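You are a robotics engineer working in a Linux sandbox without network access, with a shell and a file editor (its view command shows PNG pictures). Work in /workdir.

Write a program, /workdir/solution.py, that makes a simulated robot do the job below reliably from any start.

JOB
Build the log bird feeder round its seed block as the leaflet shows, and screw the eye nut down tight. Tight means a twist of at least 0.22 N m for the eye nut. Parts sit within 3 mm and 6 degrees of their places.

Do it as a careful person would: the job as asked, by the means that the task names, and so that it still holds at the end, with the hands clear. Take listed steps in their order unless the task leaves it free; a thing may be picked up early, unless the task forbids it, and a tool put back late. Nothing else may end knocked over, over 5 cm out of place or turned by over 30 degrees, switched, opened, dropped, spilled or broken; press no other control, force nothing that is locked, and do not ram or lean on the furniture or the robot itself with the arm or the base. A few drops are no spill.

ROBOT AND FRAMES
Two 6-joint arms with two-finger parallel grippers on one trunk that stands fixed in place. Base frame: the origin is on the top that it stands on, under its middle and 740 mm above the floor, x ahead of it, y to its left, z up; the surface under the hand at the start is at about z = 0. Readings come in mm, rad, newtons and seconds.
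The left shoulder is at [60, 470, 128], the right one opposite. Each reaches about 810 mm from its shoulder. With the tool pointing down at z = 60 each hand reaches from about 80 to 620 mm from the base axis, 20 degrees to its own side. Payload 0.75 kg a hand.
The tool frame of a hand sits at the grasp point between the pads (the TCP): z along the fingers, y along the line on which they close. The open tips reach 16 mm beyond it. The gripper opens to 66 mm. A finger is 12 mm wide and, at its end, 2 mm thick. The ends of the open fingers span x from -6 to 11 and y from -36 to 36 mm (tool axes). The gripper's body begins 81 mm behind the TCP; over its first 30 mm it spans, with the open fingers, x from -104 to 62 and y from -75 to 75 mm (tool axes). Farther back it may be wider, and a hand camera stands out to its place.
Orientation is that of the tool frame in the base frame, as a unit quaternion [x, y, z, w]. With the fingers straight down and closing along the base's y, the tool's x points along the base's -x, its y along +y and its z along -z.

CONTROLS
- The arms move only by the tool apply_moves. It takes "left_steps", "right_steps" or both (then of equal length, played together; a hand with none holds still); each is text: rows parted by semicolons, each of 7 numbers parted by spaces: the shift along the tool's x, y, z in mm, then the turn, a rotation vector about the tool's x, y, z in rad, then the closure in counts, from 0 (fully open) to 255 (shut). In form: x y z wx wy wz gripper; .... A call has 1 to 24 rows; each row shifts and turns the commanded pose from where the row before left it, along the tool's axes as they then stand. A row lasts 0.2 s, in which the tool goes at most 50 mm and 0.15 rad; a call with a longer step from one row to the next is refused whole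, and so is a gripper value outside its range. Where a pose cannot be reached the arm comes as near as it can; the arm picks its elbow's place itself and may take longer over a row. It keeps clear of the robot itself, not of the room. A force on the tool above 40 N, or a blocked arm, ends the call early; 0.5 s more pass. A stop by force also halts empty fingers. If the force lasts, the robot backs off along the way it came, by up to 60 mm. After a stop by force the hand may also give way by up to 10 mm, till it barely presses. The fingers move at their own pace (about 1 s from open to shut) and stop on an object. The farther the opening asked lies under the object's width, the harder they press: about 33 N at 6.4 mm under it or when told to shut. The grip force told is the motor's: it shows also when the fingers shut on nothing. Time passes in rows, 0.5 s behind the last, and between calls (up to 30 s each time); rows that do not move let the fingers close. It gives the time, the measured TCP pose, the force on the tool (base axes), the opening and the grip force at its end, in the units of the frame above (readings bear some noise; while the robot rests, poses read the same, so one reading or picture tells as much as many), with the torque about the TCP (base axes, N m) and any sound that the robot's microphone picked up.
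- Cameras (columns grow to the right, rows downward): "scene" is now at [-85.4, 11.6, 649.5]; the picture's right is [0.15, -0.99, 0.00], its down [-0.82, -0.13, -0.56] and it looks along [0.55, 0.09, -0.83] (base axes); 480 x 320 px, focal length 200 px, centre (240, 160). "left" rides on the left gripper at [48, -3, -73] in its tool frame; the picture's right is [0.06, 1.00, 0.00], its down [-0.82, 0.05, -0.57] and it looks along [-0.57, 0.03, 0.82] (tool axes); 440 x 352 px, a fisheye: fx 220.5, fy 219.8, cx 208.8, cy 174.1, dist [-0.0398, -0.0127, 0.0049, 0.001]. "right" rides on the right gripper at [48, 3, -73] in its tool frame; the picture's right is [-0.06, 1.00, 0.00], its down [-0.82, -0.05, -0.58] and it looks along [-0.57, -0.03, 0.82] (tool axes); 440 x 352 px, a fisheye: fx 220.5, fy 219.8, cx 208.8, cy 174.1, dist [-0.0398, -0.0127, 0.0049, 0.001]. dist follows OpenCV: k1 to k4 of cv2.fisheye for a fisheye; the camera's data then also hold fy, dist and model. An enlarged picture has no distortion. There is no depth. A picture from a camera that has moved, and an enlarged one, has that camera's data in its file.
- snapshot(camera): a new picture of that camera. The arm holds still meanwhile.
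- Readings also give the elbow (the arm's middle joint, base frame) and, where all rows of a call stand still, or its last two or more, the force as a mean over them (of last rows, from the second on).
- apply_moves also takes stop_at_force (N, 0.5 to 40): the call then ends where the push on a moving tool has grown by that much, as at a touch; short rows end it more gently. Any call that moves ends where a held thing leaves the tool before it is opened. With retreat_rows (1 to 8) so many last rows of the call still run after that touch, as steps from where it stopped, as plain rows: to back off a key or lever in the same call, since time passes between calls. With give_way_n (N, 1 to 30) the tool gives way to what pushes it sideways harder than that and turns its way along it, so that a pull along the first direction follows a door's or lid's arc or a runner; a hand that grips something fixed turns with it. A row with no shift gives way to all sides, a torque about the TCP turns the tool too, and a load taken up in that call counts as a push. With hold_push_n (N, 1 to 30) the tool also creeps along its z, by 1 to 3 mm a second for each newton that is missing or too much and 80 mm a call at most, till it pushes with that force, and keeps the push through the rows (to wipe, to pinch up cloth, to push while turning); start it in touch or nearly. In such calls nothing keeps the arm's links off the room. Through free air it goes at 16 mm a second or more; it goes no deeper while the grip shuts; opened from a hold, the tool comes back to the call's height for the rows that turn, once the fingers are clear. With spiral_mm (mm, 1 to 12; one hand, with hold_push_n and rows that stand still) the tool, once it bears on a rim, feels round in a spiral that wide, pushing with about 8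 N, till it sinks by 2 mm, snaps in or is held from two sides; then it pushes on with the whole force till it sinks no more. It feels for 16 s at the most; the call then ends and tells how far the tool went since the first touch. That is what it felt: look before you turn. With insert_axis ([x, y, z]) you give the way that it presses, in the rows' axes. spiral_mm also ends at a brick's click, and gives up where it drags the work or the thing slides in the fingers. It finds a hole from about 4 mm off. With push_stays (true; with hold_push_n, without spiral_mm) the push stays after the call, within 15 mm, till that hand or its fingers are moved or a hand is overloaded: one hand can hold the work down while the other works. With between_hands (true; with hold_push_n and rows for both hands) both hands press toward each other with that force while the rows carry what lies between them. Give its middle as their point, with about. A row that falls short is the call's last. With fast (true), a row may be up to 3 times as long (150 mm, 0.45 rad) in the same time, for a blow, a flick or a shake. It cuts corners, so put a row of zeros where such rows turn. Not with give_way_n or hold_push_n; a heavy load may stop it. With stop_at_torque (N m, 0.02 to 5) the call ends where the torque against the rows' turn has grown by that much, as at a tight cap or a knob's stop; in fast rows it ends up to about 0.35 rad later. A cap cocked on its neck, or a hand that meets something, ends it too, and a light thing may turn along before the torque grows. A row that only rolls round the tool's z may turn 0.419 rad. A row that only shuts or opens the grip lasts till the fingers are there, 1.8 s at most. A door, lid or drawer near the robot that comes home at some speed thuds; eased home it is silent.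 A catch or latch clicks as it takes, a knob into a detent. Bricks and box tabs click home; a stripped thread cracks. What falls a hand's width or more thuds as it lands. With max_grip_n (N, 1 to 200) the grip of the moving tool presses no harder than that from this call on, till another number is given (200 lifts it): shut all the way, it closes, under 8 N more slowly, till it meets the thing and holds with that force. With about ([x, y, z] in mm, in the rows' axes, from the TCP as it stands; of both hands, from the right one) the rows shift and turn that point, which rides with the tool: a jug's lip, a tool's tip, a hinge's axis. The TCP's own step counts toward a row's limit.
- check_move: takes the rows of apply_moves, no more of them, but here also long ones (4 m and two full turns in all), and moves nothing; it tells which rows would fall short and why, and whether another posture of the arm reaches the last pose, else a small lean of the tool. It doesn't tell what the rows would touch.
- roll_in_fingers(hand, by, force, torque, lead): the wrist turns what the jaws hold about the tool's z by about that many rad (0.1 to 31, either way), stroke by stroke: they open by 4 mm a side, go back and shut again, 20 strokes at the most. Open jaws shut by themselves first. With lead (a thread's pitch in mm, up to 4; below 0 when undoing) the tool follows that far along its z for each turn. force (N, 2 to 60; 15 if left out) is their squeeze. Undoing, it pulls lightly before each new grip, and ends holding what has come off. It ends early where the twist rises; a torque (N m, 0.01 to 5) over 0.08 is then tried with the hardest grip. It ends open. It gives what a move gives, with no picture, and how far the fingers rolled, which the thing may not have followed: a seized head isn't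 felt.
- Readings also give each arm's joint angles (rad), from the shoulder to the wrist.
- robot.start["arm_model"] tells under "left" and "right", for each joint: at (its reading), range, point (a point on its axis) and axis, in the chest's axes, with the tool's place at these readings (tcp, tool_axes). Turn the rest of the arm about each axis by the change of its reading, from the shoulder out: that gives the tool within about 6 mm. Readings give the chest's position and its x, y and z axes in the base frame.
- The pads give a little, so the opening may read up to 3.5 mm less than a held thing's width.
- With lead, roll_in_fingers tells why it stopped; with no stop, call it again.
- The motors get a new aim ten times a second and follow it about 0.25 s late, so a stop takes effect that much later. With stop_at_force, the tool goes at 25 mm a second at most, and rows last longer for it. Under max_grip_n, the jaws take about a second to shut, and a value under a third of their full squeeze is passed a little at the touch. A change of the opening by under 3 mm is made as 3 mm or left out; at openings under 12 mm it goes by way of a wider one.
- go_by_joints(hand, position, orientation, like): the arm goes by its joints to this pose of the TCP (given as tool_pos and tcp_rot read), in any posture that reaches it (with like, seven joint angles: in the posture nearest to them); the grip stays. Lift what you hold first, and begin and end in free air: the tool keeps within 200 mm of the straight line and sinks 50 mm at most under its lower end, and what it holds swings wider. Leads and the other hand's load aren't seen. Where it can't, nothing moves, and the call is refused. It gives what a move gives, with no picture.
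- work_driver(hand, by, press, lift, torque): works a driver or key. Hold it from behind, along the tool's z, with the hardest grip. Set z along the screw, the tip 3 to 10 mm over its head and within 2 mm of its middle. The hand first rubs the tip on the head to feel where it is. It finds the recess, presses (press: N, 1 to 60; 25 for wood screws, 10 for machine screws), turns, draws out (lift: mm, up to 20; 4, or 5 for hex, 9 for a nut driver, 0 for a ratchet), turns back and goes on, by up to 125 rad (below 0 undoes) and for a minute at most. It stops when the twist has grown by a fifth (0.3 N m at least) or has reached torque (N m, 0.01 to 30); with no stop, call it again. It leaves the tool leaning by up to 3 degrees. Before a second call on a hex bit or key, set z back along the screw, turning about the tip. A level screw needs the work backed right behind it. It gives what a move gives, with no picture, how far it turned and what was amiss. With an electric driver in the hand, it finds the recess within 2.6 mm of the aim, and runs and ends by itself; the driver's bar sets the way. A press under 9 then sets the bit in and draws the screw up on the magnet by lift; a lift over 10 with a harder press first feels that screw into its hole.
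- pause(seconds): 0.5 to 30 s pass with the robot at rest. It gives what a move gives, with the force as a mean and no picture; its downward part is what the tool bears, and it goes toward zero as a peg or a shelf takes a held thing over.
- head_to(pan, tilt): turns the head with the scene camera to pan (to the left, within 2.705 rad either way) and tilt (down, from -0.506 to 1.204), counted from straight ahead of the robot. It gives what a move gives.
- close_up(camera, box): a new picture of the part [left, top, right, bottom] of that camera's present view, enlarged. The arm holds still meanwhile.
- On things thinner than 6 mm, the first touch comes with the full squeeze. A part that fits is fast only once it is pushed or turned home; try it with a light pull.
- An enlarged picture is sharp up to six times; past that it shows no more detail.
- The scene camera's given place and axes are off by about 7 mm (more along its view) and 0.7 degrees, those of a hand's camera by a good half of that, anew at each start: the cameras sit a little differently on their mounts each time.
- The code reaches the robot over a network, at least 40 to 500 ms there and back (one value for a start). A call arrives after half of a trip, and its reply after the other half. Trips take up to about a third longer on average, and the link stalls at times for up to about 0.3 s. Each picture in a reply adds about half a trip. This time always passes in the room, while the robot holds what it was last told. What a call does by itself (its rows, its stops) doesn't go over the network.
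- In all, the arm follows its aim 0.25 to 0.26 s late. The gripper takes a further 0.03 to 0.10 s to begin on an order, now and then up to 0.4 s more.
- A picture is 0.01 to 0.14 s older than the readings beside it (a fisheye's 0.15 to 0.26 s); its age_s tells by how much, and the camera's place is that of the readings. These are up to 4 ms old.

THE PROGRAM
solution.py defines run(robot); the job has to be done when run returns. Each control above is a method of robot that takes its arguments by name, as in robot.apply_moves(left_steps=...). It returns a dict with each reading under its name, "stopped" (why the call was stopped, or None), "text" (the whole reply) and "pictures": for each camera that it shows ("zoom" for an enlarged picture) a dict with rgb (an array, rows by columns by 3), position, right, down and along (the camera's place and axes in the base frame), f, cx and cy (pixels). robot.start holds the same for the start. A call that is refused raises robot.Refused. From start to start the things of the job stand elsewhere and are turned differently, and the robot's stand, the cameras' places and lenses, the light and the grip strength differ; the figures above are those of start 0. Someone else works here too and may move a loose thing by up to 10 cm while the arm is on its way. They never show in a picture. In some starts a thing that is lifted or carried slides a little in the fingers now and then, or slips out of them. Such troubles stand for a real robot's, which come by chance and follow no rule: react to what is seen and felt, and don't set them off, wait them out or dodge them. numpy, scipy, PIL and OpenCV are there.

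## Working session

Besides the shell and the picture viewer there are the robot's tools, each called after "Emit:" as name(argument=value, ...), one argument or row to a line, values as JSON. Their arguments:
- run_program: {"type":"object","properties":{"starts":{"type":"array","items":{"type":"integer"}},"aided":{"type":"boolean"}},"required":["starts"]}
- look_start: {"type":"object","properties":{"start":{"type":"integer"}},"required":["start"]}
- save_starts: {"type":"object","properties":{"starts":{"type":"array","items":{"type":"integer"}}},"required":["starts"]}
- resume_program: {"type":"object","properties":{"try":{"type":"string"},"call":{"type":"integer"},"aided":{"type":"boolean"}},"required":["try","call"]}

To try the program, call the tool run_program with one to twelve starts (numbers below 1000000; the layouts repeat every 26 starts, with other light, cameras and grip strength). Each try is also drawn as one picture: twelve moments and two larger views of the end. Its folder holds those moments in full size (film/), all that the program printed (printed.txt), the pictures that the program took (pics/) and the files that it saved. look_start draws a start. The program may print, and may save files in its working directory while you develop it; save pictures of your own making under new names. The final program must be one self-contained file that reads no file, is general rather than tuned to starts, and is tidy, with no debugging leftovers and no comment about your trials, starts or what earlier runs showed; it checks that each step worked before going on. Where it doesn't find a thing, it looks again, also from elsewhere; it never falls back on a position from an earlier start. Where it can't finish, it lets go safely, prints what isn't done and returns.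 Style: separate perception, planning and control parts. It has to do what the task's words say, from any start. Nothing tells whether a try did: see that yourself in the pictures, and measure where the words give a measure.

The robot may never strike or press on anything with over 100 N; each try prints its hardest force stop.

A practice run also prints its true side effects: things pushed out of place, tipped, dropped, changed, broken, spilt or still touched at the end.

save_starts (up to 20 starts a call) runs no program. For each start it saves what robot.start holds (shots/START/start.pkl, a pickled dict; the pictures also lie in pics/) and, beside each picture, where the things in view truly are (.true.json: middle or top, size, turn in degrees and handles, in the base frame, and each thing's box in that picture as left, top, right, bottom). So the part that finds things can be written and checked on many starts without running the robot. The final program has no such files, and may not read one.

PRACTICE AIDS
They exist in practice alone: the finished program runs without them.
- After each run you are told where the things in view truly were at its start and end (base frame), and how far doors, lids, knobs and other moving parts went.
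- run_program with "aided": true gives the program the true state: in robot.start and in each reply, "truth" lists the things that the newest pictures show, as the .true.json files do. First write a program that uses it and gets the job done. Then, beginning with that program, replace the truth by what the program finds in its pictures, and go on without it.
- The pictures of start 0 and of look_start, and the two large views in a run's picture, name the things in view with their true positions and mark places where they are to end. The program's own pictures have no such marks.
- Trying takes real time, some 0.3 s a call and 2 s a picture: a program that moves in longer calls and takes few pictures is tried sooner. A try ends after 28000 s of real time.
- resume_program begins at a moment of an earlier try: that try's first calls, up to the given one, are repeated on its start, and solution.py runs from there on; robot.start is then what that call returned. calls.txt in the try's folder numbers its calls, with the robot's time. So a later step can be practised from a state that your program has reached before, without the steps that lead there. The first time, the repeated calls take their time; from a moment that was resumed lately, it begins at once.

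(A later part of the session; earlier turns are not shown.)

Emit:
run_program(
  starts=[262,263,268,269,272,274,277,280],
  aided=true,
)

```text
start 262: the program ran to its end; ended at 1431 s after 823 calls; force stops 0; side effects: lf log1 on the floor; picture: runs/053_start262/film.png
truly, at the start (base frame, mm): feeder floor middle [447.0, 12.0, 103.0], turned 88.0 degrees; notched log middle [598.0, -336.0, 26.0], turned 90.0 degrees; notched log middle [598.0, -184.0, 26.0], turned 90.0 degrees; notched log middle [554.0, -336.0, 26.0], turned 90.0 degrees; notched log middle [554.0, -184.0, 26.0], turned 90.0 degrees; notched log middle [510.0, -336.0, 26.0], turned 90.0 degrees; notched log middle [510.0, -184.0, 26.0], turned 90.0 degrees; notched log middle [466.0, -336.0, 26.0], turned 90.0 degrees; notched log middle [466.0, -184.0, 26.0], turned 90.0 degrees; notched log middle [422.0, -336.0, 26.0], turned 90.0 degrees; notched log middle [422.0, -184.0, 26.0], turned 90.0 degrees; seed block middle [700.0, 167.0, 26.0], turned -83.0 degrees; gable middle [458.0, 149.0, 46.0], turned 177.0 degrees; gable middle [461.0, 193.0, 46.0], turned 177.0 degrees; feeder roof middle [412.0, 348.0, 47.0], turned 87.0 degrees; copper collar middle [598.0, 251.0, 16.0], turned 87.0 degrees
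truly, at the end (base frame, mm): feeder floor middle [447.0, 12.0, 103.0], turned 88.0 degrees; notched log middle [446.0, -34.0, 67.0], turned 178.0 degrees; notched log middle [402.0, 13.0, 51.0], turned 89.0 degrees; notched log middle [448.0, 56.0, 67.0], turned -1.0 degrees; notched log middle [492.0, 10.0, 51.0], turned 88.0 degrees; notched log middle [402.0, 12.0, 83.0], turned -91.0 degrees; notched log middle [445.0, -33.0, 99.0], turned -1.0 degrees; notched log middle [492.0, 10.0, 83.0], turned -91.0 degrees; notched log middle [448.0, 57.0, 35.0], turned -2.0 degrees; notched log middle [446.0, -33.0, 35.0], turned 178.0 degrees; seed block middle [446.0, 11.0, 53.0], turned 72.0 degrees; gable middle [458.0, 149.0, 46.0], turned 177.0 degrees; gable middle [461.0, 193.0, 46.0], turned 177.0 degrees; feeder roof middle [412.0, 348.0, 47.0], turned 87.0 degrees; copper collar middle [598.0, 251.0, 16.0], turned 87.0 degrees; eye nut middle [617.0, 376.0, 18.0], turned -25.0 degrees
c208 DROP log [ 496. -217.   97.]
c209 Trouble: a part has slipped from the right hand
c329 DROP log [ 569. -133.   89.]
c330 Trouble: a part has slipped from the right hand
c396 DROP log [434. -51. 184.]
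c397 Trouble: a part has slipped from the right hand
c477 Trouble: the left camera does not show things where they should be
c493 Trouble: the left camera does not show things where they should be
c576 Trouble: no log is to be found
c598 Trouble: the left camera does not show things where they should be
c672 Trouble: no log is to be found
c696 Trouble: the left camera does not show things where they should be
c719 Trouble: the left camera does not show things where they should be
c742 Trouble: the left camera does not show things where they should be
c765 Trouble: the left camera does not show things where they should be
c781 Trouble: the left camera does not show things where they should be
c806 Trouble: the left camera does not show things where they should be
c822 Trouble: the left camera does not show things where they should be
c823 Not done. Still to be put in place: 1 x log, 2 x gable, 1 x roof, 1 x collar, 1 x eye nut; then the eye nut has to be tightened.
c823 t 1430 real 1963

start 263: the program ran to its end; ended at 2120 s after 1098 calls; force stops 0; side effects: lf log0 on the floor; picture: runs/053_start263/film.png
truly, at the start (base frame, mm): feeder floor middle [423.0, 61.0, 103.0], turned 89.0 degrees; notched log middle [548.0, -286.0, 26.0], turned 90.0 degrees; notched log middle [548.0, -134.0, 26.0], turned 90.0 degrees; notched log middle [504.0, -286.0, 26.0], turned 90.0 degrees; notched log middle [504.0, -134.0, 26.0], turned 90.0 degrees; notched log middle [460.0, -286.0, 26.0], turned 90.0 degrees; notched log middle [460.0, -134.0, 26.0], turned 90.0 degrees; notched log middle [416.0, -286.0, 26.0], turned 90.0 degrees; notched log middle [416.0, -134.0, 26.0], turned 90.0 degrees; notched log middle [372.0, -286.0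, 26.0], turned 90.0 degrees; notched log middle [372.0, -134.0, 26.0], turned 90.0 degrees; seed block middle [580.0, 186.0, 49.0], turned -148.0 degrees; gable middle [419.0, 200.0, 46.0], turned -180.0 degrees; gable middle [419.0, 244.0, 46.0], turned -180.0 degrees; feeder roof middle [347.0, 429.0, 42.0], turned -17.0 degrees; eye nut middle [564.0, 421.0, 18.0], turned 51.0 degrees
truly, at the end (base frame, mm): feeder floor middle [423.0, 61.0, 103.0], turned 89.0 degrees; notched log middle [423.0, 16.0, 99.0], turned -1.0 degrees; notched log middle [424.0, 105.0, 67.0], turned -1.0 degrees; notched log middle [379.0, 62.0, 83.0], turned 89.0 degrees; notched log middle [469.0, 60.0, 83.0], turned 89.0 degrees; notched log middle [379.0, 61.0, 51.0], turned 89.0 degrees; notched log middle [422.0, 15.0, 67.0], turned 179.0 degrees; notched log middle [422.0, 16.0, 35.0], turned 180.0 degrees; notched log middle [468.0, 60.0, 51.0], turned 89.0 degrees; notched log middle [424.0, 106.0, 35.0], turned 180.0 degrees; seed block middle [422.0, 62.0, 53.0], turned 166.0 degrees; gable middle [419.0, 200.0, 46.0], turned -180.0 degrees; gable middle [419.0, 244.0, 46.0], turned -180.0 degrees; feeder roof middle [347.0, 429.0, 42.0], turned -17.0 degrees; copper collar middle [574.0, 344.0, 16.0], turned 38.0 degrees; eye nut middle [564.0, 421.0, 18.0], turned 51.0 degrees
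c242 DROP log [475. -25. 235.]
c243 Trouble: a part has slipped from the right hand
c287 DROP log [446. -57. 126.]
c288 Trouble: a part has slipped from the right hand
c324 Trouble: no hand can take the log
c349 Trouble: no hand can take the log
c424 Trouble: no log is to be found
c500 Trouble: no log is to be found
c574 Trouble: no log is to be found
c650 Trouble: no log is to be found
c728 Trouble: no log is to be found
c802 Trouble: no log is to be found
c873 Trouble: no log is to be found
c946 Trouble: no log is to be found
c1022 Trouble: no log is to be found
c1096 Trouble: no log is to be found
c1098 Not done. Still to be put in place: 1 x log, 2 x gable, 1 x roof, 1 x collar, 1 x eye nut; then the eye nut has to be tightened.
c1098 t 2120 real 2570

start 268: the program ran to its end; ended at 3771 s after 1680 calls; force stops 2, the hardest at 40 N; side effects: none; picture: runs/053_start268/film.png
truly, at the start (base frame, mm): feeder floor middle [490.0, 38.0, 103.0], turned 90.0 degrees; notched log middle [598.0, -336.0, 26.0], turned 90.0 degrees; notched log middle [598.0, -184.0, 26.0], turned 90.0 degrees; notched log middle [554.0, -336.0, 26.0], turned 90.0 degrees; notched log middle [554.0, -184.0, 26.0], turned 90.0 degrees; notched log middle [510.0, -336.0, 26.0], turned 90.0 degrees; notched log middle [510.0, -184.0, 26.0], turned 90.0 degrees; notched log middle [466.0, -336.0, 26.0], turned 90.0 degrees; notched log middle [466.0, -184.0, 26.0], turned 90.0 degrees; notched log middle [422.0, -336.0, 26.0], turned 90.0 degrees; notched log middle [422.0, -184.0, 26.0], turned 90.0 degrees; seed block middle [599.0, 189.0, 49.0], turned 88.0 degrees; gable middle [466.0, 173.0, 46.0], turned 178.0 degrees; gable middle [467.0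, 217.0, 46.0], turned 178.0 degrees; feeder roof middle [476.0, 355.0, 48.0], turned 88.0 degrees; copper collar middle [591.0, 300.0, 16.0], turned 118.0 degrees
truly, at the end (base frame, mm): feeder floor middle [475.0, 26.0, 103.0], turned 87.0 degrees; notched log middle [299.0, 526.0, 11.0], turned 111.0 degrees; notched log middle [379.0, 489.0, 11.0], turned -142.0 degrees; notched log middle [378.0, 43.0, 11.0], turned 88.0 degrees; notched log middle [192.0, -395.0, 11.0], turned -98.0 degrees; notched log middle [363.0, -158.0, 11.0], turned 92.0 degrees; notched log middle [565.0, 529.0, 11.0], turned -46.0 degrees; notched log middle [567.0, 6.0, 27.0], turned -8.0 degrees; notched log middle [431.0, 28.0, 51.0], turned 88.0 degrees; notched log middle [478.0, 71.0, 35.0], turned 176.0 degrees; notched log middle [474.0, -19.0, 35.0], turned 178.0 degrees; seed block middle [474.0, 24.0, 53.0], turned 14.0 degrees; gable middle [465.0, 175.0, 46.0], turned -179.0 degrees; gable middle [467.0, 217.0, 46.0], turned 178.0 degrees; feeder roof middle [476.0, 355.0, 48.0], turned 88.0 degrees; copper collar middle [591.0, 300.0, 16.0], turned 118.0 degrees
c235 DROP log [440.  23. 215.]
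c236 Trouble: a part has slipped from the right hand
c300 DROP log [543. -11. 160.]
c301 Trouble: a part has slipped from the right hand
c358 Trouble: the right arm was stopped: stopped in row 7 (right hand): the force on the tool passed its limit at 40 N (the readings are from after the stop); the commanded pose is now the measured one
c377 Trouble: the right arm was stopped: out of reach
c396 Trouble: the right arm was stopped: out of reach
c430 Trouble: the feeder has been disturbed
c707 Trouble: the right arm was stopped: out of reach
c729 Trouble: the right arm was stopped: out of reach
c751 Trouble: the right arm was stopped: out of reach
c826 Trouble: there is no room for the left hand
c903 Trouble: the feeder has been disturbed
c935 Trouble: the left camera does not show things where they should be
c969 Trouble: a joint of the left arm is at the end of its range
c1030 Trouble: the fingers have not closed on the log
c1124 Trouble: the right arm was stopped: stopped in row 5 (right hand): the force on the tool passed its limit at 40 N (the readings are from after the stop); the commanded pose is now the measured one
c1163 Trouble: the left arm does not reach so far
c1220 Trouble: the log is not where it was
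c1288 Trouble: the left arm does not reach so far
c1340 Trouble: the right arm does not reach so far
c1385 Trouble: no hand can take the log
c1465 Trouble: the log does not go into the notches
c1608 Trouble: the left arm does not reach so far
c1673 Trouble: the left arm does not reach so far
c1680 Not done. Still to be put in place: 1 x log, 2 x log, 2 x log, 2 x log, 2 x gable, 1 x roof, 1 x collar, 1 x eye nut; then the eye nut has to be tightened.
c1680 t 3771 real 5084

start 269: the program ran to its end; ended at 2077 s after 1127 calls; force stops 0; side effects: none; picture: runs/053_start269/film.png
truly, at the start (base frame, mm): feeder floor middle [419.0, -54.0, 103.0], turned 91.0 degrees; notched log middle [548.0, -386.0, 26.0], turned 90.0 degrees; notched log middle [548.0, -234.0, 26.0], turned 90.0 degrees; notched log middle [504.0, -386.0, 26.0], turned 90.0 degrees; notched log middle [504.0, -234.0, 26.0], turned 90.0 degrees; notched log middle [460.0, -386.0, 26.0], turned 90.0 degrees; notched log middle [460.0, -234.0, 26.0], turned 90.0 degrees; notched log middle [416.0, -386.0, 26.0], turned 90.0 degrees; notched log middle [416.0, -234.0, 26.0], turned 90.0 degrees; notched log middle [372.0, -386.0, 26.0], turned 90.0 degrees; notched log middle [372.0, -234.0, 26.0], turned 90.0 degrees; seed block middle [534.0, 132.0, 49.0], turned 88.0 degrees; gable middle [400.0, 117.0, 46.0], turned 178.0 degrees; gable middle [402.0, 161.0, 46.0], turned 178.0 degrees; feeder roof middle [406.0, 333.0, 47.0], turned -76.0 degrees; copper collar middle [570.0, 349.0, 16.0], turned 119.0 degrees
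truly, at the end (base frame, mm): feeder floor middle [419.0, -53.0, 103.0], turned 91.0 degrees; notched log middle [374.0, -54.0, 83.0], turned 89.0 degrees; notched log middle [420.0, -9.0, 67.0], turned 1.0 degrees; notched log middle [420.0, -98.0, 35.0], turned -179.0 degrees; notched log middle [464.0, -53.0, 51.0], turned 90.0 degrees; notched log middle [419.0, -8.0, 35.0], turned -179.0 degrees; notched log middle [420.0, -98.0, 67.0], turned 1.0 degrees; notched log middle [375.0, -54.0, 51.0], turned -90.0 degrees; notched log middle [464.0, -53.0, 83.0], turned 90.0 degrees; notched log middle [420.0, -98.0, 99.0], turned -179.0 degrees; notched log middle [419.0, -8.0, 99.0], turned 1.0 degrees; seed block middle [418.0, -52.0, 53.0], turned 107.0 degrees; gable middle [374.0, -53.0, 134.0], turned 91.0 degrees; feeder roof middle [420.0, -52.0, 151.0], turned 91.0 degrees; copper collar middle [420.0, -53.0, 192.0], turned -14.0 degrees; eye nut middle [419.0, -53.0, 225.0], turned -5.0 degrees
c154 DROP log [ 536. -168.   76.]
c155 Trouble: a part has slipped from the right hand
c308 DROP log [ 375. -188.  119.]
c309 Trouble: a part has slipped from the right hand
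c371 Trouble: the right camera does not show things where they should be
c391 DROP log [ 418. -150.  130.]
c392 Trouble: a part has slipped from the right hand
c443 Trouble: there is no room for the right hand
c545 Trouble: no log is to be found
c589 Trouble: the fingers have not closed on the log
c646 Trouble: the fingers have not closed on the log
c737 DROP gable [373.  75. 188.]
c738 Trouble: a part has slipped from the left hand
c791 DROP gable [376.  84. 198.]
c792 Trouble: a part has slipped from the left hand
c1127 Not done: the eye nut is not tight.
c1127 t 2077 real 2780

start 272: the program ran to its end; ended at 5615 s after 2271 calls; force stops 0; side effects: lf gable0 on the floor; picture: runs/053_start272/film.png
truly, at the start (base frame, mm): feeder floor middle [469.0, 0.0, 103.0], turned 91.0 degrees; notched log middle [598.0, -336.0, 26.0], turned 90.0 degrees; notched log middle [598.0, -184.0, 26.0], turned 90.0 degrees; notched log middle [554.0, -336.0, 26.0], turned 90.0 degrees; notched log middle [554.0, -184.0, 26.0], turned 90.0 degrees; notched log middle [510.0, -336.0, 26.0], turned 90.0 degrees; notched log middle [510.0, -184.0, 26.0], turned 90.0 degrees; notched log middle [466.0, -336.0, 26.0], turned 90.0 degrees; notched log middle [466.0, -184.0, 26.0], turned 90.0 degrees; notched log middle [422.0, -336.0, 26.0], turned 90.0 degrees; notched log middle [422.0, -184.0, 26.0], turned 90.0 degrees; seed block middle [586.0, 161.0, 49.0], turned 81.0 degrees; gable middle [452.0, 161.0, 46.0], turned 171.0 degrees; gable middle [458.0, 205.0, 46.0], turned 171.0 degrees; feeder roof middle [484.0, 341.0, 48.0], turned 81.0 degrees; copper collar middle [599.0, 250.0, 16.0], turned 81.0 degrees
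truly, at the end (base frame, mm): feeder floor middle [469.0, 0.0, 103.0], turned 90.0 degrees; notched log middle [469.0, 46.0, 67.0], turned 179.0 degrees; notched log middle [468.0, -44.0, 99.0], turned -2.0 degrees; notched log middle [423.0, 2.0, 83.0], turned 89.0 degrees; notched log middle [513.0, -1.0, 83.0], turned 89.0 degrees; notched log middle [468.0, -44.0, 67.0], turned 179.0 degrees; notched log middle [424.0, 1.0, 51.0], turned 90.0 degrees; notched log middle [513.0, 1.0, 51.0], turned -90.0 degrees; notched log middle [468.0, 45.0, 35.0], turned -180.0 degrees; notched log middle [469.0, -45.0, 35.0], turned -180.0 degrees; notched log middle [470.0, 45.0, 99.0], turned -1.0 degrees; seed block middle [468.0, 1.0, 53.0], turned 36.0 degrees; gable middle [515.0, -1.0, 134.0], turned 89.0 degrees; feeder roof middle [484.0, 341.0, 48.0], turned 81.0 degrees; copper collar middle [599.0, 250.0, 16.0], turned 81.0 degrees; eye nut middle [602.0, 362.0, 18.0], turned 43.0 degrees
c93 DROP log [ 452. -121.   86.]
c94 Trouble: a part has slipped from the right hand
c284 DROP log [ 561. -143.  126.]
c285 Trouble: a part has slipped from the right hand
c378 DROP log [438. -89. 161.]
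c379 Trouble: a part has slipped from the right hand
c498 Trouble: no log is to be found
c559 Trouble: no hand can take the log
c699 Trouble: no log is to be found
c817 Trouble: no log is to be found
c964 Trouble: no log is to be found
c1092 Trouble: no log is to be found
c1178 Trouble: there is no room for the right hand
c1293 DROP gable [576.  69. 264.]
c1294 Trouble: a part has slipped from the left hand
c1411 Trouble: no gable is to be found
c1493 Trouble: no gable is to be found
c1571 Trouble: no gable is to be found
c1647 Trouble: no gable is to be found
c1721 Trouble: no gable is to be found
c1800 Trouble: no gable is to be found
c1879 Trouble: no gable is to be found
c1958 Trouble: no gable is to be found
c2035 Trouble: no gable is to be found
c2112 Trouble: no gable is to be found
c2190 Trouble: no gable is to be found
c2269 Trouble: no gable is to be found
c2271 Not done. Still to be put in place: 1 x gable, 1 x roof, 1 x collar, 1 x eye nut; then the eye nut has to be tightened.
c2271 t 5615 real 5967

start 274: the program ran to its end; ended at 2330 s after 1249 calls; force stops 1, the hardest at 40 N; side effects: none; picture: runs/053_start274/film.png
truly, at the start (base frame, mm): feeder floor middle [443.0, 61.0, 103.0], turned 101.0 degrees; notched log middle [598.0, -286.0, 26.0], turned 90.0 degrees; notched log middle [598.0, -134.0, 26.0], turned 90.0 degrees; notched log middle [554.0, -286.0, 26.0], turned 90.0 degrees; notched log middle [554.0, -134.0, 26.0], turned 90.0 degrees; notched log middle [510.0, -286.0, 26.0], turned 90.0 degrees; notched log middle [510.0, -134.0, 26.0], turned 90.0 degrees; notched log middle [466.0, -286.0, 26.0], turned 90.0 degrees; notched log middle [466.0, -134.0, 26.0], turned 90.0 degrees; notched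 log middle [422.0, -286.0, 26.0], turned 90.0 degrees; notched log middle [422.0, -134.0, 26.0], turned 90.0 degrees; seed block middle [627.0, 219.0, 49.0], turned -150.0 degrees; gable middle [458.0, 207.0, 46.0], turned 180.0 degrees; gable middle [458.0, 251.0, 46.0], turned 180.0 degrees; feeder roof middle [381.0, 423.0, 45.0], turned -127.0 degrees; copper collar middle [564.0, 440.0, 16.0], turned -138.0 degrees
truly, at the end (base frame, mm): feeder floor middle [424.0, 60.0, 103.0], turned 102.0 degrees; notched log middle [381.0, 51.0, 51.0], turned 102.0 degrees; notched log middle [434.0, 16.0, 67.0], turned 11.0 degrees; notched log middle [576.0, 325.0, 22.0], turned 23.0 degrees; notched log middle [448.0, -433.0, 11.0], turned -66.0 degrees; notched log middle [209.0, -517.0, 11.0], turned 118.0 degrees; notched log middle [416.0, 104.0, 35.0], turned -168.0 degrees; notched log middle [511.0, -41.0, 11.0], turned -172.0 degrees; notched log middle [434.0, 17.0, 35.0], turned -168.0 degrees; notched log middle [461.0, 67.0, 53.0], turned 112.0 degrees; seed block middle [423.0, 61.0, 53.0], turned -126.0 degrees; gable middle [458.0, 207.0, 46.0], turned 180.0 degrees; gable middle [458.0, 251.0, 46.0], turned 180.0 degrees; feeder roof middle [381.0, 423.0, 45.0], turned -127.0 degrees; copper collar middle [564.0, 440.0, 16.0], turned -138.0 degrees; eye nut middle [620.0, 378.0, 17.0], turned 63.0 degrees
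c44 DROP seed block [459. 101. 294.]
c45 Trouble: a part has slipped from the left hand
c175 DROP log [ 530. -190.   94.]
c176 Trouble: a part has slipped from the right hand
c260 DROP log [394.  20.  76.]
c261 Trouble: a part has slipped from the right hand
c310 Trouble: the right arm was stopped: stopped in row 3 (right hand): the force on the tool passed its limit at 40 N (the readings are from after the stop); the commanded pose is now the measured one
c437 DROP log [486.  53. 164.]
c438 Trouble: a part has slipped from the right hand
c484 Trouble: the log has shifted in the fingers
c796 Trouble: the log is not where it was
c847 Trouble: the right arm was stopped: out of reach
c856 Trouble: the right arm was stopped: out of reach
c894 Trouble: the fingers have not closed on the log
c940 Trouble: the fingers have not closed on the log
c1038 Trouble: the right camera does not show things where they should be
c1115 Trouble: there is no room for the right hand
c1147 Trouble: there is no room for the left hand
c1189 Trouble: the right arm was stopped: out of reach
c1203 Trouble: the right arm was stopped: out of reach
c1217 Trouble: the right arm was stopped: out of reach
c1231 Trouble: the right arm was stopped: out of reach
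c1245 Trouble: the right arm was stopped: out of reach
c1249 Not done. Still to be put in place: 1 x log, 2 x log, 2 x log, 2 x gable, 1 x roof, 1 x collar, 1 x eye nut; then the eye nut has to be tightened.
c1249 t 2330 real 3162

start 277: the program ran to its end; ended at 3555 s after 1759 calls; force stops 0; side effects: lf eye on the floor; picture: runs/053_start277/film.png
truly, at the start (base frame, mm): feeder floor middle [429.0, 61.0, 103.0], turned 92.0 degrees; notched log middle [548.0, -286.0, 26.0], turned 90.0 degrees; notched log middle [548.0, -134.0, 26.0], turned 90.0 degrees; notched log middle [504.0, -286.0, 26.0], turned 90.0 degrees; notched log middle [504.0, -134.0, 26.0], turned 90.0 degrees; notched log middle [460.0, -286.0, 26.0], turned 90.0 degrees; notched log middle [460.0, -134.0, 26.0], turned 90.0 degrees; notched log middle [416.0, -286.0, 26.0], turned 90.0 degrees; notched log middle [416.0, -134.0, 26.0], turned 90.0 degrees; notched log middle [372.0, -286.0, 26.0], turned 90.0 degrees; notched log middle [372.0, -134.0, 26.0], turned 90.0 degrees; seed block middle [524.0, 563.0, 27.0], turned -173.0 degrees; gable middle [400.0, 214.0, 46.0], turned 178.0 degrees; gable middle [401.0, 257.0, 46.0], turned 178.0 degrees; feeder roof middle [350.0, 385.0, 48.0], turned -93.0 degrees; eye nut middle [566.0, 414.0, 18.0], turned 25.0 degrees
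truly, at the end (base frame, mm): feeder floor middle [431.0, 60.0, 103.0], turned 92.0 degrees; notched log middle [433.0, 15.0, 67.0], turned 2.0 degrees; notched log middle [432.0, 15.0, 35.0], turned 2.0 degrees; notched log middle [476.0, 61.0, 51.0], turned 92.0 degrees; notched log middle [387.0, 58.0, 83.0], turned 92.0 degrees; notched log middle [430.0, 104.0, 99.0], turned 1.0 degrees; notched log middle [430.0, 105.0, 67.0], turned 2.0 degrees; notched log middle [477.0, 60.0, 83.0], turned 92.0 degrees; notched log middle [386.0, 58.0, 51.0], turned 92.0 degrees; notched log middle [433.0, 14.0, 99.0], turned -179.0 degrees; notched log middle [429.0, 104.0, 35.0], turned 2.0 degrees; seed block middle [432.0, 61.0, 53.0], turned 146.0 degrees; gable middle [477.0, 60.0, 134.0], turned 91.0 degrees; gable middle [387.0, 58.0, 134.0], turned -89.0 degrees; feeder roof middle [432.0, 59.0, 151.0], turned -89.0 degrees; copper collar middle [431.0, 60.0, 193.0], turned -13.0 degrees
c80 DROP log [418. 109. 281.]
c81 Trouble: a part has slipped from the left hand
c149 Trouble: a part has slipped from the right hand
c194 DROP log [480.  14. 128.]
c195 Trouble: a part has slipped from the right hand
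c296 Trouble: there is no room for the right hand
c437 DROP gable [477. 134. 243.]
c438 Trouble: a part has slipped from the left hand
c492 DROP gable [452. 178. 211.]
c493 Trouble: a part has slipped from the left hand
c563 DROP roof [400. 278. 269.]
c564 Trouble: a part has slipped from the left hand
c802 DROP eye nut [509. 178. 256.]
c803 Trouble: a part has slipped from the left hand
c886 Trouble: the right camera does not show things where they should be
c965 Trouble: the right camera does not show things where they should be
c1053 Trouble: no eye nut is to be found
c1143 Trouble: no eye nut is to be found
c1234 Trouble: no eye nut is to be found
c1329 Trouble: no eye nut is to be found
c1411 Trouble: no eye nut is to be found
c1499 Trouble: no eye nut is to be found
c1592 Trouble: no eye nut is to be found
c1674 Trouble: no eye nut is to be found
c1758 Trouble: no eye nut is to be found
c1759 Not done. Still to be put in place: 1 x eye nut; then the eye nut has to be tightened.
c1759 t 3555 real 4026

start 280: the program ran to its end; ended at 1693 s after 899 calls; force stops 0; side effects: none; picture: runs/053_start280/film.png
truly, at the start (base frame, mm): feeder floor middle [479.0, -2.0, 103.0], turned 89.0 degrees; notched log middle [598.0, -336.0, 26.0], turned 90.0 degrees; notched log middle [598.0, -184.0, 26.0], turned 90.0 degrees; notched log middle [554.0, -336.0, 26.0], turned 90.0 degrees; notched log middle [554.0, -184.0, 26.0], turned 90.0 degrees; notched log middle [510.0, -336.0, 26.0], turned 90.0 degrees; notched log middle [510.0, -184.0, 26.0], turned 90.0 degrees; notched log middle [466.0, -336.0, 26.0], turned 90.0 degrees; notched log middle [466.0, -184.0, 26.0], turned 90.0 degrees; notched log middle [422.0, -336.0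, 26.0], turned 90.0 degrees; notched log middle [422.0, -184.0, 26.0], turned 90.0 degrees; seed block middle [598.0, 180.0, 49.0], turned 90.0 degrees; gable middle [465.0, 160.0, 46.0], turned -180.0 degrees; gable middle [465.0, 204.0, 46.0], turned -180.0 degrees; feeder roof middle [470.0, 342.0, 48.0], turned 90.0 degrees; copper collar middle [598.0, 270.0, 16.0], turned 90.0 degrees
truly, at the end (base frame, mm): feeder floor middle [479.0, -2.0, 103.0], turned 89.0 degrees; notched log middle [480.0, 43.0, 67.0], turned 180.0 degrees; notched log middle [480.0, 43.0, 99.0], turned -1.0 degrees; notched log middle [435.0, -1.0, 51.0], turned 89.0 degrees; notched log middle [480.0, 43.0, 35.0], turned 179.0 degrees; notched log middle [479.0, -47.0, 67.0], turned 180.0 degrees; notched log middle [479.0, -47.0, 99.0], turned 0.0 degrees; notched log middle [479.0, -46.0, 35.0], turned 179.0 degrees; notched log middle [435.0, -2.0, 83.0], turned 89.0 degrees; seed block middle [477.0, -1.0, 53.0], turned 48.0 degrees; gable middle [435.0, -2.0, 134.0], turned 89.0 degrees; feeder roof middle [479.0, -2.0, 151.0], turned 89.0 degrees; copper collar middle [480.0, -3.0, 192.0], turned 144.0 degrees; eye nut middle [479.0, -2.0, 225.0], turned 152.0 degrees; lamp battery middle [270.0, -720.0, 141.0], turned 94.0 degrees; battery charger middle [440.0, -780.0, 150.0], turned -90.0 degrees
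c51 DROP seed block [518.  44. 250.]
c52 Trouble: a part has slipped from the left hand
c122 DROP log [456. -52. 110.]
c123 Trouble: a part has slipped from the right hand
c170 DROP log [ 436. -135.  159.]
c171 Trouble: a part has slipped from the right hand
c313 DROP log [ 529. -100.   92.]
c314 Trouble: a part has slipped from the right hand
c423 Trouble: there is no room for the right hand
c438 Trouble: a joint of the left arm is at the end of its range
c507 DROP gable [438. 205. 471.]
c508 Trouble: a part has slipped from the left hand
c569 Trouble: a part has slipped from the left hand
c605 Trouble: no hand can take the gable
c636 DROP gable [397.  48. 189.]
c637 Trouble: a part has slipped from the left hand
c827 DROP eye nut [513. 113. 153.]
c828 Trouble: a part has slipped from the left hand
c899 Not done: the eye nut is not tight.
c899 t 1693 real 2241
```

```bash
cd /workdir
L(){ awk -v a="$2" -v b="$3" '/^CP /{c=$2} c>=a && c<b' runs/053_start$1/log.txt | grep -v "misfit\|dip \|^rack\|^loor" | cut -c1-${4:-170}; }; L 263 287 350 | tail -32; echo; L 274 255 345 | tail -42
```

```text
  -> []
explore log [ 400. -100.   20.] right [ 359.5 -131.1  138.8 -139.9   15.4 -179.8]
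  L77 c380 r share 0.79/2098 hand [-0.7  0.1  0.8 -0.   0.   0.1] fl [-0.8  0.2 -0. ]  
  -> []
explore log [600. 100.  20.] left [559.5 167.5 104.7 -59.4 -43.8 179.1]
  L78 c386 l share 0.67/1968 hand [ 0.   1.1  0.6 -0.1  0.   0.2] fl [ 0.4  0.  -0.2]  
  -> []
explore log [ 400. -300.   20.] right [ 359.1 -329.7  129.1 -139.9   13.7  179.8]
  L79 c392 r share 0.72/1067 hand [-0.6  0.1  0.8 -0.1  0.   0.1] fl [-0.6  0.3 -0. ]  
  -> []
explore log [ 600. -500.   20.] right [ 541.  -456.   120.1  -39.8  -44.8  179.5]
  L80 c396 r share 0.54/270 hand [ 0.  -0.2  0.2  0.  -0.   0.1] fl [0. 0. 0.]  
  -> []
explore log [400. 100.  20.] right [ 370.5  -27.9  255.5 -100.1   14.7  179.9]
  L81 c400 r share 0.80/3003 hand [-0.1 -0.7  1.2  0.1  0.1 -0.1] fl [ 0.9 -0.5  0.2]  
  -> []
explore log [ 400. -500.   20.] right [ 382.6 -427.4  125.8  -80.4  -44.3 -179.4]
  L82 c404 r share 0.67/385 hand [-0.1 -0.2 -0.  -0.1 -0.   0. ] fl [0. 0. 0.]  
  -> []
explore log [600. 300.  20.] left [ 588.4  347.7  120.8  100.4   14.3 -178.6]
  L83 c409 l share 0.74/984 hand [ 0.1  1.2  0.7 -0.1 -0.1  0.1] fl [-0.4 -0.3 -0. ]  
  -> []
explore log [400. 300.  20.] left [408.9 252.6 137.3 -80.2  14.3 179.9]
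  L84 c414 l share 0.86/1829 hand [-0.6  0.5  0.2  0.1 -0.1  0.1] fl [0. 0. 0.]  
  -> []
explore log [600. 500.  20.] left [ 560.5  435.7  114.2   59.9  -44.9 -179.7]
  L85 c419 l share 0.79/768 hand [-0.5  0.2  1.5 -0.   0.2  0. ] fl [0. 0. 0.]  
  -> []
explore log [400. 500.  20.] left [407.3 515.5 148.5  60.1  -0.7 179.4]
  L86 c423 l share 0.75/1858 hand [-0.6 -0.1  0.4  0.2  0.1  0.1] fl [ 0.5 -0.1 -0. ]  
  -> []
PRINT c424 Trouble: no log is to be found

check log
  L51 c271 l share 0.73/3326 0.71/343 hand [ 0.6  0.5  0.1 -0.  -0.1  0.2] tgt [-1.1 -0.6  0.8  0.6  0.6 -0. ] fl [-0.   0.4  0.1] Terr [0.1 0.5 0.8] yaw -0 tilt 1/0  BES
    judged log True 0.71 0.55 [-0.9  1.2  0.8  0.5 -0.7 -0.1] SEAT Terr [ 1.2  1.6 -0. ] yaw 0 tilt 0/0
explore log [ 519.  -183.8   38.8] right [ 528.1 -241.9   94.1   99.2  -44.6 -178.9]
  L52 c276 r share 0.75/7479 0.26/994 hand [-0.6  0.7 -0.8  0.2  0.1  0.1] tgt [10.9 -2.6 -2.8  4.3 -0.5 -2.4] fl [-0.2  0.1 -0.1] Terr [ 1.5 -0.8  6.3] yaw 1 tilt 7/124 
  L53 c277 r share 0.78/3048 hand [ 0.1 -0.1 -0.1  0.   0.   0. ] fl [ 0.4 -0.   0.1]  
  L54 c280 r share 0.83/7561 0.91/911 hand [-0.   0.1  0.  -0.   0.   0. ] tgt [ 0.1 -0.   0.3 -1.1 55.4 -0.4] fl [-0.3 -0.3 -0.1] Terr [ 1.9 -1.1 -0.5] yaw 0 tilt 55/124
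  -> [(array([ 597.6, -125. ,   26.3,  -91.5,   -0.9,    0.6]), np.True_), (array([ 553.7, -125.1,   26.2,  -90.3,    0.1,   -0.6]), np.True_), (array([ 508.7, -277.2,   
explore log [405.4  25.4  53. ] right [ 416.   -30.9  122.6  100.   -45.2 -179.9]
  L55 c284 r share 0.79/6933 0.62/881 hand [ 0.3 -0.3  0.5  0.1 -0.2 -0.1] tgt [ -1.7   2.8   1.3 -29.5  54.1  -9.6] fl [ 0.1 -0.  -0. ] Terr [-0.4  0.1  1. ] yaw 1 tilt 
  L56 c285 r share 0.74/2954 hand [-0.  -0.2 -0.   0.   0.  -0. ] fl [-0.1 -0.   0.2]  
  -> []
take log cost 3.2 right [ 465.  -124.8   26.2  -90.1    0.1    1.4] [ 463.5 -155.4   33.6   96.9  -31.4  166.7] w 22.0
  L57 c289 r share 0.82/2428 0.96/452 hand [-0.  -0.1 -0.   0.1 -0.   0. ] tgt [-0.2 -0.  -0.2  0.1 -0.3 -0.1] fl [0.2 0.3 0. ] Terr [ 0.2 -0.7 -0.4] yaw -0 tilt 2/0  sli
  grip right 20.7 18.8
  L58 c295 r share 0.68/2126 0.63/648 hand [ 0.3  0.4  0.7  0.1 -0.2  0.1] held [-0.1  0.8 -0.3  0.3  0.4  0.1] fl [-0.2 -0.2 -0.1] Terr [-0.1 -0.6  0.3] yaw -0 tilt 1/2 
  L59 c297 r share 0.68/2103 0.55/625 hand [-0.6  0.1 -1.  -0.1  0.1 -0. ] held [ -3.   -0.2   3.7   1.1 -16.9  -0.1] fl [0.3 0.1 0.1] Terr [-0.4 -1.   0.3] yaw -0 tilt 1
  L60 c308 r share 0.70/2106 0.54/663 hand [ 0.6 -0.1  0.2  0.1 -0.  -0.1] held [ -0.5   0.4   0.9  -2.6 -15.   -1.6] fl [ 0.1 -0.3  0.1] Terr [-0.2  0.2  0.5] yaw -1 til
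  !! 310 apply_moves stopped in row 3 (right hand): the force on the tool passed its limit at 40 N (the readings are from after the stop); the commanded pose is now the m
PRINT c310 Trouble: the right arm was stopped: stopped in row 3 (right hand): the force on the tool passed its limit at 40 N (the readings are from after the stop); the c
CP 310 stage 12 try 3 t 593 real 885
survey c 314
put down [ 369.3 -388.2   72.2   30.2  -83.6   -3.9]
  L61 c322 r share 0.39/849 0.42/667 hand [ 0.   0.2 -0.1  0.   0.  -0. ] held [ 6.  -0.9 -2.8  2.2  9.6 -1.7] fl [0. 0. 0.] Terr [ 4.3  0.4 -2.7] yaw 8 tilt 73/59  BEST 
explore log [ 369.3 -388.2   72.2] right [ 311.7 -406.8  136.    19.2  -44.2 -178.8]
  L62 c331 r share 0.58/3834 0.05/788 hand [0.4 0.3 0.  0.1 0.  0.1] tgt [15.6  8.4 -0.5 -1.1 -0.7 12.1] fl [-0.1 -1.1 -0. ] Terr [-79.8 118.7  60. ] yaw 36 tilt 84/69  s
  L63 c332 r share 0.69/1221 hand [-0.2 -0.3 -0.1  0.   0.  -0. ] fl [ 0.2 -0.5  0. ]  
  -> []
explore log [406.2  -2.6  54.3] right [ 401.7  -30.8  135.6 -100.2   14.  -178.9]
  L64 c338 r share 0.81/7029 0.73/877 hand [ 0.1  0.1  0.5 -0.   0.  -0. ] tgt [ 9.  -9.6 -7.9 11.4  2.8 10.5] fl [-0.5  1.5  0. ] Terr [-0.4  1.1  0.1] yaw -3 tilt 17/23
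  -> [(array([415.2, -12.3,  46.5, 123.3, -16.2,  -3.9]), np.True_)]
explore log [ 466.5 -498.8   11.1] right [ 437.5 -452.2   81.2  -62.   -44.6 -178.7]
  L65 c342 r share 0.90/1084 0.93/872 hand [-0.4 -0.4 -0.2 -0.1 -0.   0.1] tgt [ -0.2   0.4   0.7 -65.5 -20.2  -0.1] fl [0. 0. 0.] Terr [ 1.2 -0.8  0.2] yaw -0 tilt 68/69
  -> [(array([ 466.2, -498.4,   11.7, -162.5,   -0.6,   67.6]), np.True_)]
take log cost 6.7 left [415.2 -12.3  46.5 123.3 -16.2  -3.9] [382.2  36.5  74.6 120.7  22.7 176. ] w 22.0
  L66 c347 l share 0.63/2249 0.70/236 hand [ 0.  -0.3  0.2  0.1  0.  -0. ] tgt [ 0.7 -1.4  0.1  3.8  2.3  2.4] fl [0.4 0.2 0.1] Terr [-0.3 -0.5  0.1] yaw -0 tilt 21/23  s
  L67 c349 l share 0.67/2359 0.75/253 hand [ 0.  -0.6  0.1 -0.   0.  -0. ] tgt [ 0.6 -0.1 -0.6  0.3  0.3  0. ] fl [ 0.3  0.1 -0.1] Terr [ 0.1 -0.7 -0.5] yaw -0 tilt 21/23
  grip left 21.0 18.6
  L68 c358 l share 0.64/1744 0.59/280 hand [-0.3  0.2 -0.7  0.1  0.2 -0.1] held [-0.9  0.9  0.8  0.1  0.2  0.2] fl [ 0.3 -0.3  0.2] Terr [0.  0.5 0.1] yaw -1 tilt 1/4  BE
  L69 c360 l share 0.64/1692 0.59/276 hand [ 0.  -0.1  0.2  0.   0.  -0.1] held [-0.4  0.1  0.2 -0.1 -0.3 -0.2] fl [0.  0.1 0.2] Terr [-0.4  0.1  0.2] yaw -0 tilt 0/4  BE
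  L70 c364 l share 0.66/2020 0.65/260 hand [-0.2  0.1 -0.1 -0.  -0.  -0. ] tgt [-0.6 -0.1  0.   0.   0.5  0.1] fl [-0.1 -0.  -0.3] Terr [-0.6  1.1  0. ] yaw -1 tilt 1/0  
    judged log True 0.64 0.19 [-0.2  0.5  0.   0.5 -0.1  0.4] SEAT Terr [-0.2  1.4 -0. ] yaw -1 tilt 0/0
```

```bash
cd /workdir && ls && wc -l src/*.py
```

```text
build.py
calls.py
dev.py
dimfit.py
exp
final.py
found.pkl
groups.pkl
groups2.pkl
groups3.pkl
kin.py
layouts.py
lg.sh
m.png
m0.png
m1.png
m2.png
mock.py
mockall.sh
mont.py
nutset.pkl
nutset.py
off.py
pics
recs.pkl
rep.py
rollset.py
runs
shots
solution.py
src
src_041
src_042
src_044
src_045
src_046
src_046b
src_047
src_048
src_049
src_050
src_053
src_ctx5
src_ctx7
start0
summ.py
t1.py
t10.py
t11.py
t12.py
t13.py
t14.py
t15.py
t16.py
t17.py
t18.py
t19.py
t2.py
t20.py
t21.py
t22.py
t23.py
t24.py
t25.py
t26.py
t27.py
t28.py
t29.py
t3.py
t30.py
t31.py
t32.py
t33.py
t34.py
t35.py
t36.py
t37.py
t38.py
t39.py
t4.py
t40.py
t44.py
t45.py
t46.py
t47.py
t48.py
t49.py
t5.py
t50.py
t51.py
t52.py
t53.py
t54.py
t55.py
t56.py
t57.py
t57b.py
t58.py
t59.py
t6.py
t60.py
t61.py
t62.py
t63.py
t64.py
t65.py
t66.py
t67.py
t68.py
t69.py
t69b.py
t7.py
t70.py
t70b.py
t71.py
t72.py
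t73.py
t74.py
t75.py
t76.py
t8.py
t80.py
t81.py
t82.py
t83.py
t84.py
t85.py
t86.py
t87.py
t87b.py
t88.py
t89.py
t9.py
t90.py
t91.py
t92.py
t93.py
t94.py
t95.py
t96.py
t97.py
   266 src/a_geometry.py
   159 src/b_shapes.py
   135 src/b_tkinds.py
   449 src/c_vision.py
   340 src/d_search.py
    76 src/f_kinematics.py
   550 src/g_planning.py
   333 src/h_control.py
   295 src/i_looks.py
   386 src/j_hands.py
   236 src/k_job.py
  3225 total
```

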